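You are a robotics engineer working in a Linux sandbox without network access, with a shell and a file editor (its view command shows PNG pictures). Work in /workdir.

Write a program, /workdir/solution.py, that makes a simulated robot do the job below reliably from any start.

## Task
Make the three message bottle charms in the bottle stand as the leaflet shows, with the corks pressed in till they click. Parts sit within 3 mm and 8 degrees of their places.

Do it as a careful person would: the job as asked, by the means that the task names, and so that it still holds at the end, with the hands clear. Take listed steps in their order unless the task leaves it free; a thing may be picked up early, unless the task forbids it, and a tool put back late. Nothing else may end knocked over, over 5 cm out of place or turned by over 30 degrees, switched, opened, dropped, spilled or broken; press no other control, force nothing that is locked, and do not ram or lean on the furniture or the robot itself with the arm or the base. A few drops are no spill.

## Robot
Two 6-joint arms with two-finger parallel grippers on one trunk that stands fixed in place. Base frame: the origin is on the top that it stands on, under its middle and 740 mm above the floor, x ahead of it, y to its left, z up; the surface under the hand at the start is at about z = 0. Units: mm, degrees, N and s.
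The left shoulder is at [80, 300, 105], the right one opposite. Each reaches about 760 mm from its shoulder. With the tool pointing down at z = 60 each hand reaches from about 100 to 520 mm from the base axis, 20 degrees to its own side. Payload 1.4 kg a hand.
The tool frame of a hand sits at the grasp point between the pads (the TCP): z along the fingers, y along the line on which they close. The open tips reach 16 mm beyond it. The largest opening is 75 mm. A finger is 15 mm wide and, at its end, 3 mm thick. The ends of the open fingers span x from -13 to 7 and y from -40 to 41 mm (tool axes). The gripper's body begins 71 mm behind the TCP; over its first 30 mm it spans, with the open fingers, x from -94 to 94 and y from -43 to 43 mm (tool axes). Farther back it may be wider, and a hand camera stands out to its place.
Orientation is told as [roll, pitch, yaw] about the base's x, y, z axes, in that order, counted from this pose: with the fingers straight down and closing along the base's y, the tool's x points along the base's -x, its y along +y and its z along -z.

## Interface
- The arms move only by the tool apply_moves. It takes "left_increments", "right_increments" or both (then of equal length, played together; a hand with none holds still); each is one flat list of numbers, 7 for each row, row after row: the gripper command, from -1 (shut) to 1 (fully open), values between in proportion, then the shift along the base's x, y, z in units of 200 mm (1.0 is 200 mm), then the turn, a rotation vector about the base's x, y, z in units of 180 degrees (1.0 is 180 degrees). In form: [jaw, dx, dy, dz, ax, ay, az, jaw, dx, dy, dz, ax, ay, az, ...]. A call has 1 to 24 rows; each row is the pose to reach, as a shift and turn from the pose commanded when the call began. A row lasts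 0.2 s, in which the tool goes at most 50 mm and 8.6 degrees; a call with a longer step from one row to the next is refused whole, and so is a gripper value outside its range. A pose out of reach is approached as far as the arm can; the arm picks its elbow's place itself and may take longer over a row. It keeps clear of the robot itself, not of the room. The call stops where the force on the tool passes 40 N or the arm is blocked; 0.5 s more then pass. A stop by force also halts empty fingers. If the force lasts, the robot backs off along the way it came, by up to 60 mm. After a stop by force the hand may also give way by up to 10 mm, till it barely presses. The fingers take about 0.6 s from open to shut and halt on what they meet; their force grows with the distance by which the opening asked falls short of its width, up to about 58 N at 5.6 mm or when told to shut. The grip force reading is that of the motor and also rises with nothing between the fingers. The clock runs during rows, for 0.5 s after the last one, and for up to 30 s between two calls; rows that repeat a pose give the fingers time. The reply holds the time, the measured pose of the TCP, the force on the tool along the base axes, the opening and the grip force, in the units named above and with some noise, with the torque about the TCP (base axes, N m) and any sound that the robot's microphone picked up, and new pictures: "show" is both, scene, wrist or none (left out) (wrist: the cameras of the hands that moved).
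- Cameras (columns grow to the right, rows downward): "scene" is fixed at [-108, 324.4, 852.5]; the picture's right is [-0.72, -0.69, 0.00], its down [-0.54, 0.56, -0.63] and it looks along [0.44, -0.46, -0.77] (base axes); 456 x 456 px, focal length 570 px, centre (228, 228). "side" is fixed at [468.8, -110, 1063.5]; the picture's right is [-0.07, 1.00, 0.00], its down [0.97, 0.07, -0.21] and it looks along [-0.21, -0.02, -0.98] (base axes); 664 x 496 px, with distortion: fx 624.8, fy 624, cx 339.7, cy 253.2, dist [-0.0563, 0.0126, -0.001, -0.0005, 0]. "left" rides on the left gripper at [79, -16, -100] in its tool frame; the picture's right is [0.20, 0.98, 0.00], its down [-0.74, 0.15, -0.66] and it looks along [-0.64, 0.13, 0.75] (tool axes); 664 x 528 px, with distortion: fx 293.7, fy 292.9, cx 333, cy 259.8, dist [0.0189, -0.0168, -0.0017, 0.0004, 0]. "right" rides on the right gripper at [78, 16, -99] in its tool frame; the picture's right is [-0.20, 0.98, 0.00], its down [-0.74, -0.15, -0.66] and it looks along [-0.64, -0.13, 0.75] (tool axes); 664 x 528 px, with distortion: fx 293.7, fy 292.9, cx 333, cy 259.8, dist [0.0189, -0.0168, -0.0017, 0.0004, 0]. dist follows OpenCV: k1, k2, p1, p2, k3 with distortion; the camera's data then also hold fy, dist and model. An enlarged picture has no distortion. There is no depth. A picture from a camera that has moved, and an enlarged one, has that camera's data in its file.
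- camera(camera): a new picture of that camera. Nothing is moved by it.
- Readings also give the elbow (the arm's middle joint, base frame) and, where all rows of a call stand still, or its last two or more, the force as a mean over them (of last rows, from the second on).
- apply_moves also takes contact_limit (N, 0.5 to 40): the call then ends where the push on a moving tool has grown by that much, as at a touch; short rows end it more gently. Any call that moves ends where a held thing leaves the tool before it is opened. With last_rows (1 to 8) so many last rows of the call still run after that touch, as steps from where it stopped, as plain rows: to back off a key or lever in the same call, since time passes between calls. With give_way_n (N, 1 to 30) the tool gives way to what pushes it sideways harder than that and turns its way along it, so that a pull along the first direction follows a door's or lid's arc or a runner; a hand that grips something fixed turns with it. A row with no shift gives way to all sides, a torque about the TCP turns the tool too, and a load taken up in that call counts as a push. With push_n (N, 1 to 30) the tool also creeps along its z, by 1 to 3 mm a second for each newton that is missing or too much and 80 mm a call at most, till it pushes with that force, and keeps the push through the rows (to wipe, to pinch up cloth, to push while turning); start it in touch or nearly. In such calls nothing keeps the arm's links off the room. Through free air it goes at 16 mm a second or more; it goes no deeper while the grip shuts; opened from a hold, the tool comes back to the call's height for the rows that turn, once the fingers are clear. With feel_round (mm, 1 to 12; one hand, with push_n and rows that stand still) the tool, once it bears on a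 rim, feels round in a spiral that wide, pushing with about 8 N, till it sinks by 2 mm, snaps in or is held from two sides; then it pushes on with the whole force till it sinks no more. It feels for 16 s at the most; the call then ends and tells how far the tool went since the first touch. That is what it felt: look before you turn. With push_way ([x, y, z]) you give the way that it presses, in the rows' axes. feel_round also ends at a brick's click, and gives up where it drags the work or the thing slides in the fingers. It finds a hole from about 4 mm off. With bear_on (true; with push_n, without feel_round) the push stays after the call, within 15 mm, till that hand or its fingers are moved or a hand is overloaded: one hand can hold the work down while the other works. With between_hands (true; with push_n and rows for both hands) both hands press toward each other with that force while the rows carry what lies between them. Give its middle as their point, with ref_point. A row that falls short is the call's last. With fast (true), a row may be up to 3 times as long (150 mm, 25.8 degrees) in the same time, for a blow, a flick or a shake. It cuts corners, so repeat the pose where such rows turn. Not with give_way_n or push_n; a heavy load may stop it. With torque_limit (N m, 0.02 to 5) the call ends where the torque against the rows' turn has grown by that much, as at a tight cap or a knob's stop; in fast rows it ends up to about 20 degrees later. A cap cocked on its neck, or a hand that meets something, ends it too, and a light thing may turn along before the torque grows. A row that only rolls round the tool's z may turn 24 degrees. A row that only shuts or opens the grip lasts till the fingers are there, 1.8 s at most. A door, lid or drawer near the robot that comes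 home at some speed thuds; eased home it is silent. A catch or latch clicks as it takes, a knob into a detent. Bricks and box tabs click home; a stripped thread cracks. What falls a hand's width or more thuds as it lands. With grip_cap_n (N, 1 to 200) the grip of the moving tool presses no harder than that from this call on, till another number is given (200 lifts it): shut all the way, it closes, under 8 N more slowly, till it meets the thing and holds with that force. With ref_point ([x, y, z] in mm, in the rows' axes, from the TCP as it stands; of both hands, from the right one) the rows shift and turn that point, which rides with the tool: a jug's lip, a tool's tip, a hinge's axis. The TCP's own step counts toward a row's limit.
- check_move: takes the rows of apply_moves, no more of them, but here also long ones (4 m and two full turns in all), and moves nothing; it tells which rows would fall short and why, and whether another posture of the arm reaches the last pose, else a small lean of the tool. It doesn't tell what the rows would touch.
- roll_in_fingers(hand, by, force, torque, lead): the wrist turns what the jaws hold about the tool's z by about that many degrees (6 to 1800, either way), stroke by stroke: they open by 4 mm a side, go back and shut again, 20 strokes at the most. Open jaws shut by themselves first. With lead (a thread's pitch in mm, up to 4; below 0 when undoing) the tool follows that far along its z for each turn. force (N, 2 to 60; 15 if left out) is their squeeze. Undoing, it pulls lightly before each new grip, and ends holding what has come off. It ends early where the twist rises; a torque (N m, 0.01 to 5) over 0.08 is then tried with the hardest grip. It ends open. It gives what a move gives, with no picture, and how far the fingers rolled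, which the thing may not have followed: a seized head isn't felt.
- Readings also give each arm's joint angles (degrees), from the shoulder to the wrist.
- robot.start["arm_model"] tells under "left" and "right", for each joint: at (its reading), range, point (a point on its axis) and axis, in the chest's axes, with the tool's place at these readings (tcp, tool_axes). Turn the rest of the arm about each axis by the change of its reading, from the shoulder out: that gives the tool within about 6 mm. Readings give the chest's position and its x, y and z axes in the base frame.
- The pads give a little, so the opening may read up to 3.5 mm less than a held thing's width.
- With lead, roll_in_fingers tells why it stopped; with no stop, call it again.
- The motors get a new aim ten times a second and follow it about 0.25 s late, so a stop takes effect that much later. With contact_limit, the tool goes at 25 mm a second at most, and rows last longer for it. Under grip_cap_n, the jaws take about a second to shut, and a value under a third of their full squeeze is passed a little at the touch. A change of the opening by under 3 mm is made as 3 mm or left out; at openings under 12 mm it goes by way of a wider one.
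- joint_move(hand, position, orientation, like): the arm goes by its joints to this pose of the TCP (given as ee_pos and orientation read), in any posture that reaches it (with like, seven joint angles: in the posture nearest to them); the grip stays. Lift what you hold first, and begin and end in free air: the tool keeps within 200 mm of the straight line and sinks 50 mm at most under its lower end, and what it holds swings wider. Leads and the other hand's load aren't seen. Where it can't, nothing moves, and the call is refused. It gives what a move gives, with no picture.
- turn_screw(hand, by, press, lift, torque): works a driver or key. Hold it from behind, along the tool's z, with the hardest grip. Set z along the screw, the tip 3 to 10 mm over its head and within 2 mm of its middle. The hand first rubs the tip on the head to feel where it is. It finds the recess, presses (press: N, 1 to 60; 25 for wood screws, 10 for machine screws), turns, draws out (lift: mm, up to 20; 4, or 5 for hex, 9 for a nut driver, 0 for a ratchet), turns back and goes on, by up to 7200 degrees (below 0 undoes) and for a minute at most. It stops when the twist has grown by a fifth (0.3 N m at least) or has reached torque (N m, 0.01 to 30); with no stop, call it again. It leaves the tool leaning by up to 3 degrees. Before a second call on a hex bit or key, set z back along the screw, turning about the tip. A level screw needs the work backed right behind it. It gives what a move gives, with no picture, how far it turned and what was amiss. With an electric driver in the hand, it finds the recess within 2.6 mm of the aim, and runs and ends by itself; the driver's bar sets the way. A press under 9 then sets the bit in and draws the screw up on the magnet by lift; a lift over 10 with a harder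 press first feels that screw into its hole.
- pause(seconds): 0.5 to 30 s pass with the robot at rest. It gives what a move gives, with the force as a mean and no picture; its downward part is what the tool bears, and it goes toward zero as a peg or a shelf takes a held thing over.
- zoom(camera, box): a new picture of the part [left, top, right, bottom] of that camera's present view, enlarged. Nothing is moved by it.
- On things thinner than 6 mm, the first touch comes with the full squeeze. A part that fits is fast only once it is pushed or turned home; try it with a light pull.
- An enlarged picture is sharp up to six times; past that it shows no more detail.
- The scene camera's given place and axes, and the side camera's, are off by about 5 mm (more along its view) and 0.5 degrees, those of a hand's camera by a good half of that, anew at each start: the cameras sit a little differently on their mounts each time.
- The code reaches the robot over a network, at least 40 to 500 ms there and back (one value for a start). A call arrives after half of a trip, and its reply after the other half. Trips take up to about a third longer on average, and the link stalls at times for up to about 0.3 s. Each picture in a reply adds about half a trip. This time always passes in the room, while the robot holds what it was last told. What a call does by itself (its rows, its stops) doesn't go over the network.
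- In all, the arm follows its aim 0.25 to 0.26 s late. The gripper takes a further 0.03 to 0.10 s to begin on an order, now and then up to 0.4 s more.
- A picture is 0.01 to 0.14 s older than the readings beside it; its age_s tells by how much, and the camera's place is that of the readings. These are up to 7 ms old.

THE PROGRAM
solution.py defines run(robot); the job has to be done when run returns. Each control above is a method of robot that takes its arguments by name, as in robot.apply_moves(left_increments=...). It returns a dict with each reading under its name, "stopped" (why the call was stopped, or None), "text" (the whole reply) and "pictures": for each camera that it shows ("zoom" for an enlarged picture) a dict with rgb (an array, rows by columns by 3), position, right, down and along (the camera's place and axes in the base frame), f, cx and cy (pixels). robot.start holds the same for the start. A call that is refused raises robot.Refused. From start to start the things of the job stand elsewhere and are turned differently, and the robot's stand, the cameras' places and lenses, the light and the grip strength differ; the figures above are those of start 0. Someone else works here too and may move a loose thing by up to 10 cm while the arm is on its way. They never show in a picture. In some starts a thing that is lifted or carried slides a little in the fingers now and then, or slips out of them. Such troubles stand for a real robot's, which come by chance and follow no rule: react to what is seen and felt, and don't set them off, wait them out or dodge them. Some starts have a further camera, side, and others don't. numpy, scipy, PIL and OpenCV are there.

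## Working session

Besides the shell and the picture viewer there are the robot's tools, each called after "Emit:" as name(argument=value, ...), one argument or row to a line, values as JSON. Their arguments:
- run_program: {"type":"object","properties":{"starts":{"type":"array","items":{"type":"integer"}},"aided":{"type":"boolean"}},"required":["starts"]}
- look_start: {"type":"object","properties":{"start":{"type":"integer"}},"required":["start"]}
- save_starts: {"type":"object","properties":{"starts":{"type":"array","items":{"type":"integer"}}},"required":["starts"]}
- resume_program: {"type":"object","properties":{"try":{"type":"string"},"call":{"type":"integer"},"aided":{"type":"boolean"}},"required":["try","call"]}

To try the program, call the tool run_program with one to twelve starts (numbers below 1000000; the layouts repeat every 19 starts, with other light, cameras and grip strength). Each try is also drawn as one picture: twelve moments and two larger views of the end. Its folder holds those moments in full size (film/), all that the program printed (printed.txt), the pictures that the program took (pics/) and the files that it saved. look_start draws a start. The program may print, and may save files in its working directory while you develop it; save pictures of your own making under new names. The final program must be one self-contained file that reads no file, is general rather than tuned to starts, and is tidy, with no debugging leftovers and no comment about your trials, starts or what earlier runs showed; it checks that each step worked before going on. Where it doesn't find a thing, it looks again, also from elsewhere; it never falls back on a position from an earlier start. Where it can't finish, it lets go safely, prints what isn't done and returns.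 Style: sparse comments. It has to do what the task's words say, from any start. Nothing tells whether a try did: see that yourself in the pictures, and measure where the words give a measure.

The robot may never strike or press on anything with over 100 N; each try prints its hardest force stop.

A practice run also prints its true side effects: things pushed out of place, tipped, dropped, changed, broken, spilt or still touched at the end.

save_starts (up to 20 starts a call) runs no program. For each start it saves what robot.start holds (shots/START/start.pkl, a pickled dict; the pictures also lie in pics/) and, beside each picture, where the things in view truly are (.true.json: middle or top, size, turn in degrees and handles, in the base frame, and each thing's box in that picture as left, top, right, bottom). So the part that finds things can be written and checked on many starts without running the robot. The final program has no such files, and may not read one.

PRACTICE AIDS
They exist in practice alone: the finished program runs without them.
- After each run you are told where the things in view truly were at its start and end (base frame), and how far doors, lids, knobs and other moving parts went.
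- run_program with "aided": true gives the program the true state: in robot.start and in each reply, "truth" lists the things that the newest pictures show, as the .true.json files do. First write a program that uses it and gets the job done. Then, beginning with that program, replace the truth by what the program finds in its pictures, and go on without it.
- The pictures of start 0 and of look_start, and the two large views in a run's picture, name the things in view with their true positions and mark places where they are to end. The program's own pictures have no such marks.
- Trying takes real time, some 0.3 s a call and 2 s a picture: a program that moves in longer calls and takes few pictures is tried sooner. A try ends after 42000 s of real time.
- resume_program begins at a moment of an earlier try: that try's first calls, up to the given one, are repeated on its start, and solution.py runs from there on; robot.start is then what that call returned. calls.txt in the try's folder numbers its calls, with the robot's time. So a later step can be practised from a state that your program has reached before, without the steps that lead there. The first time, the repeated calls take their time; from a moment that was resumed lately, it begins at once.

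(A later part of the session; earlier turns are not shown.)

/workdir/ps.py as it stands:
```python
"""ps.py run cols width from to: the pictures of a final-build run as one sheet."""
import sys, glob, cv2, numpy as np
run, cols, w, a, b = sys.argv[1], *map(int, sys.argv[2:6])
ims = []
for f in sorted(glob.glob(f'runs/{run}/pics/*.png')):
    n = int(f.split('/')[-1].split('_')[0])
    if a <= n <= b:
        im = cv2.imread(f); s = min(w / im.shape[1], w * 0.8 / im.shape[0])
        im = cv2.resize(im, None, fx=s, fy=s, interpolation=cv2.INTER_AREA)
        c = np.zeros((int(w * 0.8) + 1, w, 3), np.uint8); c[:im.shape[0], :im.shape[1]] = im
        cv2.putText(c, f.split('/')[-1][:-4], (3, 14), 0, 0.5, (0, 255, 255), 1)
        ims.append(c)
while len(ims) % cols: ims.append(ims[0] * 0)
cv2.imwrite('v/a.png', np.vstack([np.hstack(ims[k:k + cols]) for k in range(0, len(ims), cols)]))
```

View /workdir/v/c.png

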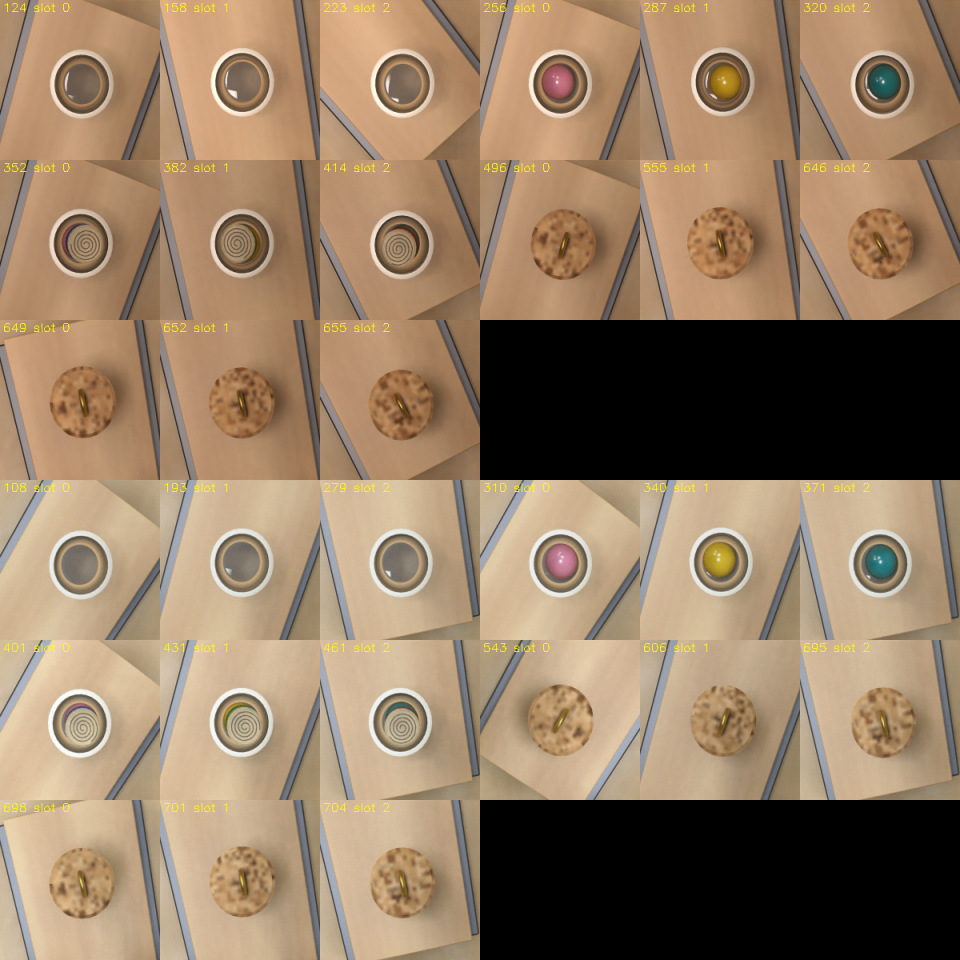

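View /workdir/v/d.png

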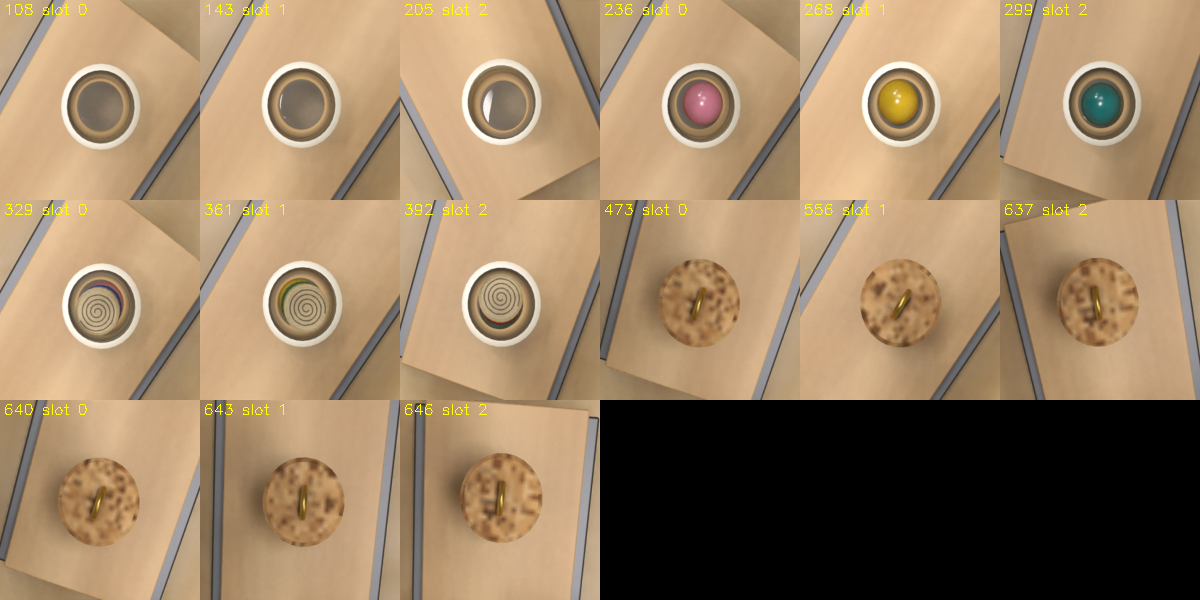

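```bash
cd /workdir && cat > t91.py <<'EOF'
"""Finds, in a clean run, zooms that are not followed by an approach (a hover look that was given up), or drops."""
import sys, glob
run = sys.argv[1]
calls = [l.split() for l in open(f'runs/{run}/calls.txt')]
pics = sorted([f.split('/')[-1] for f in glob.glob(f'runs/{run}/pics/*.png') if not f.split('/')[-1].startswith('000')], key=lambda s: int(s.split('_')[0]))
it = iter(pics); out = []
for c in calls:
    out.append({'camera': lambda: ' ' + next(it)[:-4].replace('_right', 'R').replace('_left', 'L'), 'zoom': lambda: (next(it), 'z')[1]}.get(c[3], lambda: '.')())
print(''.join(out))
EOF
for r in 071_start739 071_start745 071_start740; do echo $r; python3 t91.py $r; done
```

```text
071_start739
.. 004R. 007R. 009R. 012R. 014R.. 018R... 024L.. 028L. 031L. 033L.. 037Rzzzzzzzz. 048Rzzzzz. 057Rzzzzzz.. 068L. 071L.. 075Rz.. 080Rz....... 090Rz.. 095Rz........ 107Rz. 110Rz.. 115Rz....... 125Rz.. 129Rz......... 142Rz. 145Rz... 151Lz....... 161Lz...... 170Lz... 176Rz........ 187Rz.. 191Rz.......... 204Rz. 207Rz.. 212Rz....... 221Rz.. 226Rz....... 235Rz. 239Rz.. 243Rz........ 254Rz.. 258Rz....... 267Rz. 270Rz.. 275Rz....... 284Rz.. 288Rz....... 298Rz. 301Rz.. 305Rz....... 315Rz.. 319Rz....... 328Rz. 332Rz.. 336Rz........ 346Rz.. 351Rz....... 360Rz. 363Rz.. 367Rz....... 377Rz.. 381Rz....... 391Rz. 394Rz.. 398Rz....... 408Rz...... 416Rz.. 420Rz........ 431Rz...... 439Rz.. 443Rz....... 453Rz. 456Rz.. 460Rz.......... 472Rz. 475Rz.. 480Rz....... 489Rz...... 497Rz.. 501Rz........ 512Rz...... 520Rz.. 524Rz....... 534Rz. 537Rz.. 541Rz............ 555Rz. 559Rz.. 563Rz. 566Rz. 569Rz. 572Rzzzzz. 579Rz.. 583Rz....... 593Rz...... 601Rz.. 605Rz....... 614Rz. 618Rz.. 622Rz............ 636Rz. 639Rz. 642Rz. 645Rz.
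071_start745
.. 004R. 007R.. 011R. 013R.. 017R... 023L.. 027L. 030L.. 034L.. 038Rzzzzzzzz. 049Rzz. 054Rzzzzzz.. 065Lzzzz. 072L.. 076Rz.. 081Rz....... 092Rz.. 097Rz....... 107Rz.. 112Lzzzzz... 122Rz....... 132Rz.. 137Rz........ 148Rz.. 153Lz... 159Rz....... 169Rz.. 173Rz....... 183Rz. 186Rz.. 190Rz....... 200Rz.. 205Rz....... 214Rz. 218Rz... 223Rz........ 234Rz.. 238Rz........... 252Rz. 255Rz.. 260Rz....... 269Rz.. 274Rz......... 285Rz. 288Rz.. 293Rz....... 302Rz.. 306Rz....... 316Rz. 319Rz.. 324Rz....... 333Rz.. 337Rz....... 347Rz. 350Rz.. 354Rz....... 364Rz.. 368Rz....... 377Rz. 380Rz.. 385Rz....... 394Rz...... 402Rz.. 407Rz........ 417Rz. 420Rz.. 425Rz........... 438Rz. 441Rz... 447Lz........ 457Lz...... 465Lz... 471Rz........ 481Rz...... 489Rz... 495Rz....... 504Rz. 507R. 509Rz.. 513Rz.......... 526Rz. 529Rz... 534Rz. 537Rz. 540Rz. 543Rzzz.. 550Lz.. 554Lz....... 563Lz...... 572Lz... 577R........ 586Rz...... 595Rz.. 599Rz....... 608Rz. 611Rz.. 615Rz............ 630Rz. 633Rz. 636Rz. 639Rz.
071_start740
.. 004R. 007R. 009R. 012R. 014R.. 018R... 024L. 027L. 029L. 032L.. 036Rzzzzzzz. 046Rzzzz. 053Rzzzzz.. 063Lzzz. 069Lz.. 074R. 077Rzzzz. 084Rz.. 089L.. 093Rz. 096Rz.. 101Rz....... 111Rz.. 115Rz....... 126Rz. 129Rz.. 134Rzz........ 146Rz. 150Rz.. 154Rz........ 166Rz.. 170Rz....... 180Rz.. 185Lzz.. 190Lz....... 200L. 202Lz...... 211Lz... 217Rz........ 228Rz.. 232Rz.......... 245Rz........ 256Rz. 259Rz.. 263Rz....... 273Rz.. 277Rz....... 286Rz. 289Rz.. 294Rz....... 303Rz.. 307Rz....... 317Rz. 320Rz.. 324Rz....... 334Rz.. 338Rz....... 348Rz. 351Rz.. 355Rz....... 364Rz.. 368Rz....... 378Rz. 381Rz.. 385Rz........ 396Rz.. 400Rz....... 409Rz. 413Rz.. 417Rz....... 426Rz.. 430Rz........... 444Rz. 447Rz.. 451Rz....... 461Rz...... 469Rz.. 473Rz....... 482Rz. 485R. 488Rz.. 492Rz.............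 507Rz. 510Rz... 516Lz....... 525Lz...... 533Lz... 539Rz....... 548Rz...... 556Rz.. 560Rz....... 570Rz. 573Rz.. 577Rz............ 592Rz. 595Rzzz... 602Lz....... 611Lz...... 620Lz... 625Rz........ 635Rz. 638Rz...... 647Rz. 650Rz.. 654Rz....... 663Rz.. 667Rz............... 685Rz. 688Rz. 691Rz. 694Rz.
```

```bash
cd /workdir && python3 ps.py 071_start739 6 250 559 577 && cp v/a.png v/b.png && python3 ps.py 071_start745 6 250 529 546 && python3 - <<'EOF'
import cv2, numpy as np
cv2.imwrite('/workdir/v/c.png', np.vstack([cv2.imread('/workdir/v/b.png'), cv2.imread('/workdir/v/a.png')]))
EOF
```

```text
(no output)
```

View /workdir/v/c.png

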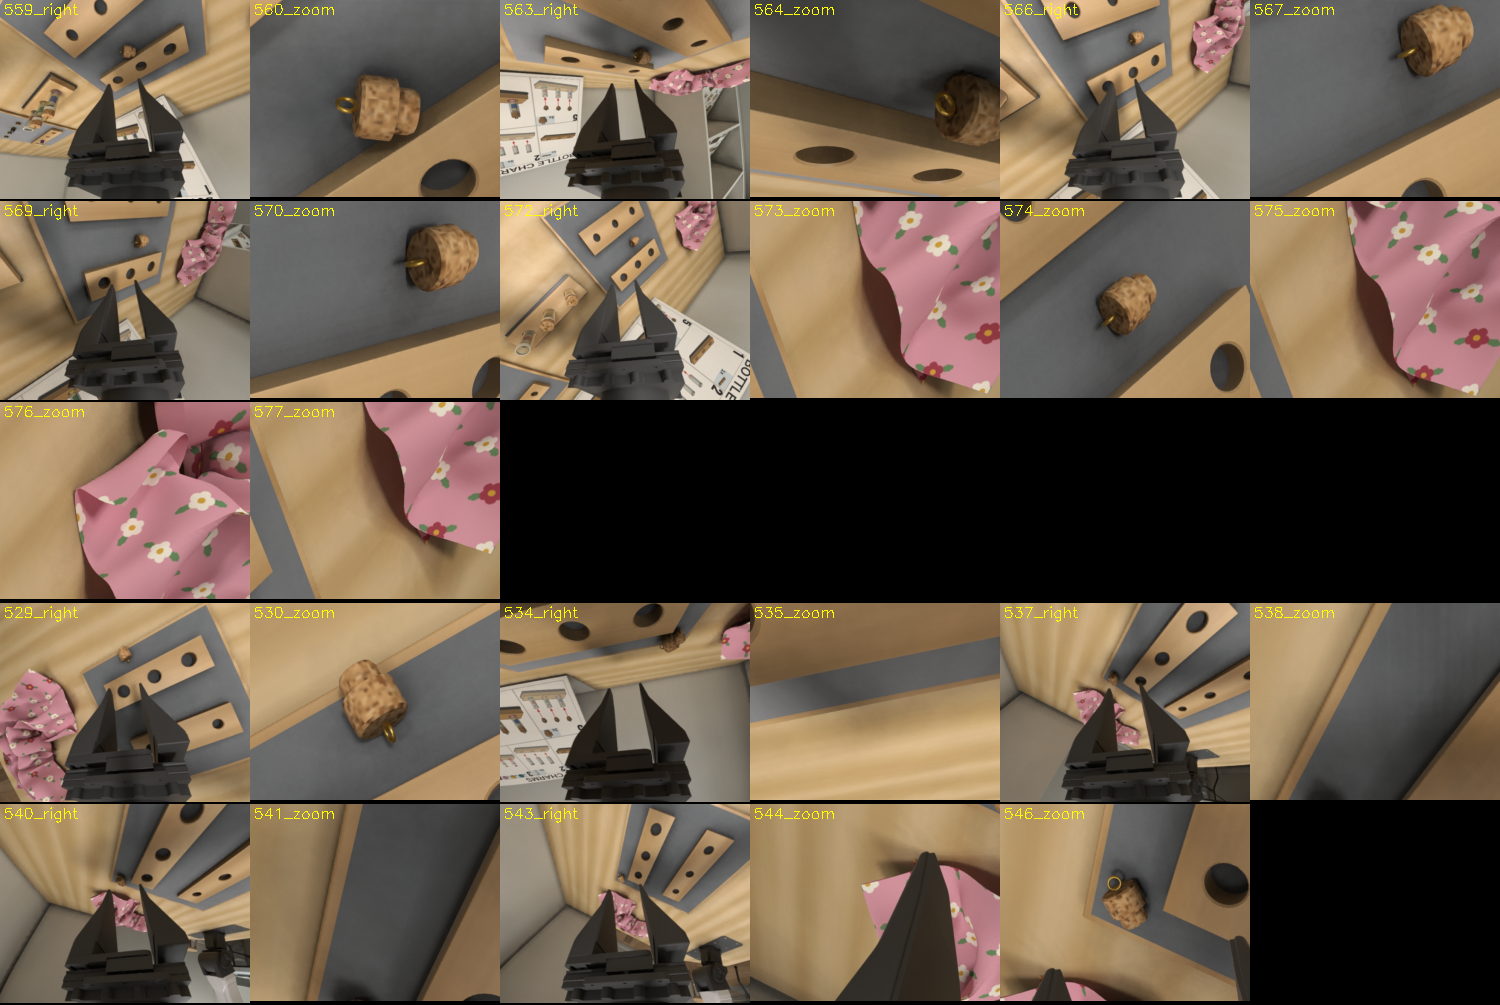

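```bash
cd /workdir && python3 ps.py 071_start740 8 190 74 156 && cp v/a.png v/b.png && python3 ps.py 071_start740 8 190 595 655 && python3 - <<'EOF'
import cv2, numpy as np
cv2.imwrite('/workdir/v/c.png', np.vstack([cv2.imread('/workdir/v/b.png'), cv2.imread('/workdir/v/a.png')]))
EOF
```

```text
(no output)
```

View /workdir/v/c.png

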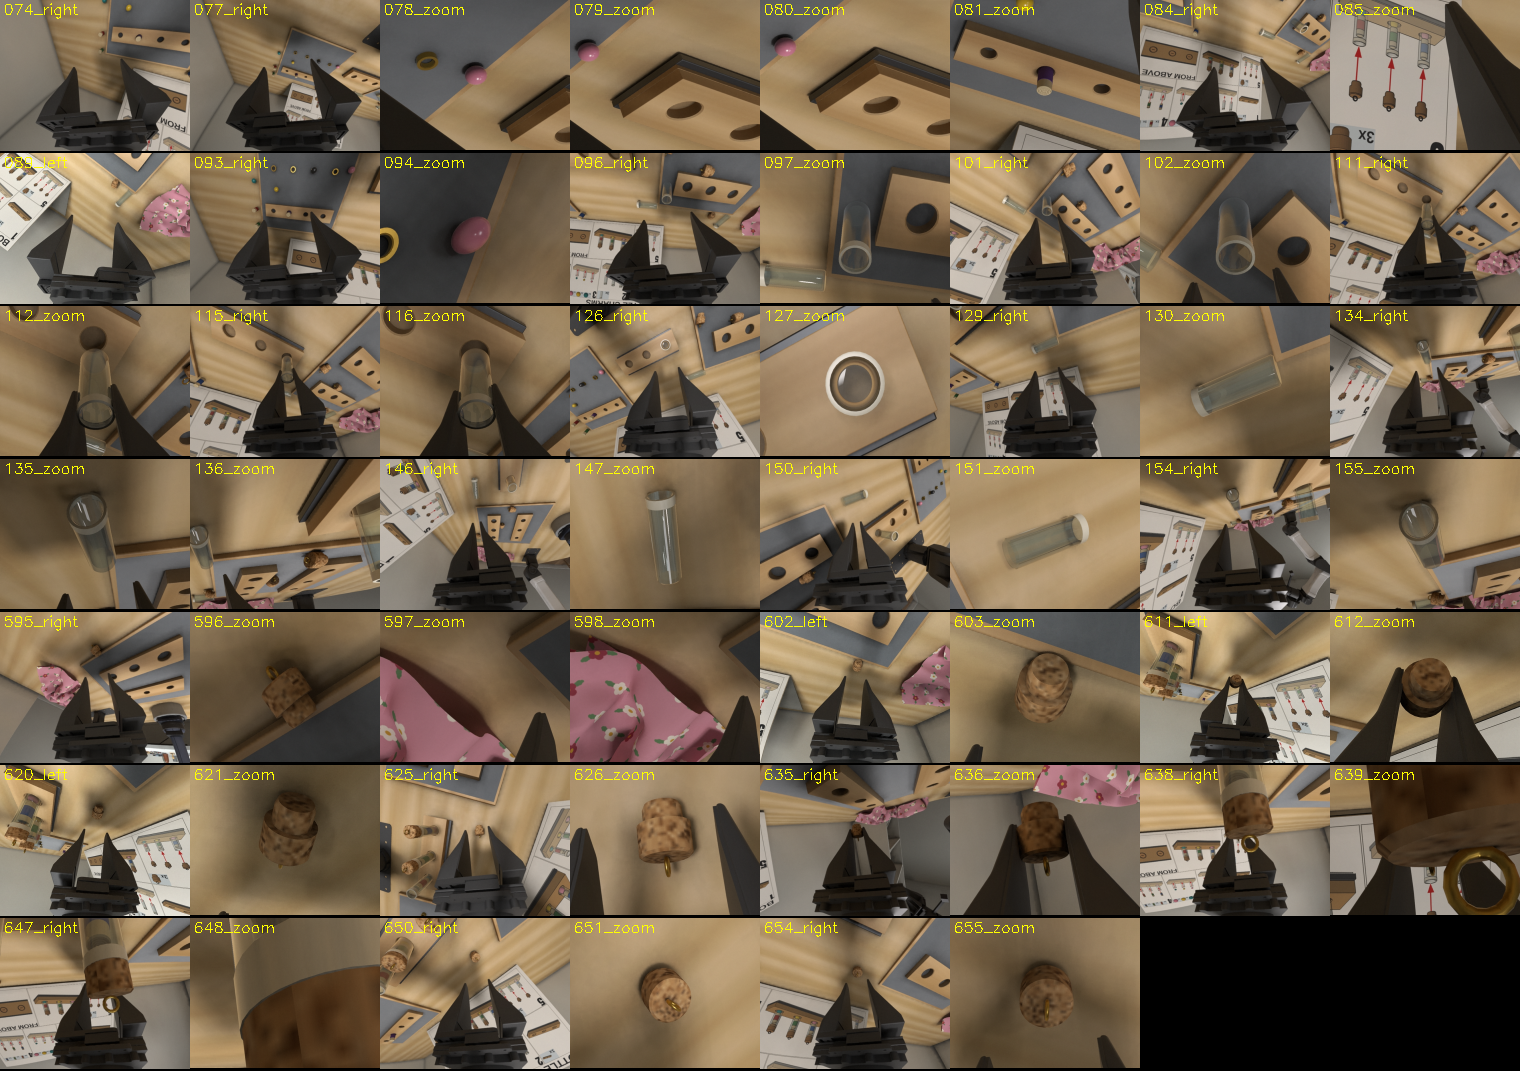

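```bash
cd /workdir && cmp solution.py bak/final5.py && echo same; grep -n "#" solution.py | grep -v "# -----" | cut -c1-150; grep -n "^import\|^from" solution.py; grep -n -i "start [0-9]\|trial\|debug\|truth\|open(\|print(" solution.py | cut -c1-150; python3 -m pyflakes solution.py 2>/dev/null | head
```

```text
same
122:# The arm with all joints at zero, from the foot of its first axis.
277:# In their own frames x runs along the rows of holes. A rack is (y, half length, half width, top, holes, radius).
423:# What sets a true tool pose off from the read one: (name, expected value, spread).
587:# Colours as (log red/green, log green/blue), with the felt taken as neutral.
592:# How glassy a tint is: glass makes wood and felt a little greener, and the pink fabric paler.
595:# Convex solids of revolution as (z, radius) pairs; z points to the end that belongs on top.
603:# Edges to look for: (sort, solid or circle, solids that hide it, spacing, weights of colour, light and any contrast).
614:# By how many mm the edges seem to lie outside the true ones, and how much that varies.
1136:# A finger's sections, with y counted outward from its pad.
1141:SOFTNESS = 1.1  # mm by which the tool gives way to a newton
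1158:# Balls on the wrist and the forearm, as (link, centre with all joints at zero, radius).
1404:# The table's far, left and right edges from the stand; walls or furniture may rise there.
1427:        self.shunned = None  # a place round which the stand and its charms may be anywhere
1869:        # A pearl is told by its colour from a bottle's mouth behind it, which is just as round.
1898:# With their costs: where along its axis a part is held, and where on the pads.
1904:FABRIC_GAP = 22.0  # fingers that shut nearer to the fabric may catch it
1905:# How high a part's middle ends above the mouth that it goes into.
2429:            # It may have caught on the rim.
2465:            # It may have dropped into its bottle.
2511:            # A press can leave the charm wedged at a lean in its hole.
7:import collections
8:import functools
9:import heapq
10:import itertools
11:import math
12:import re
14:import cv2
15:import numpy as np
16:from scipy import ndimage
17:from scipy.spatial.transform import Rotation
2540:            print(f"Mishap: {trouble}.")
2562:                print(f"Not done: the {name} charm lacks its {', '.join(undone)}.")
2564:                print(f"Not done: the {name} charm was not seen upright with its eyelet to the front.")
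```

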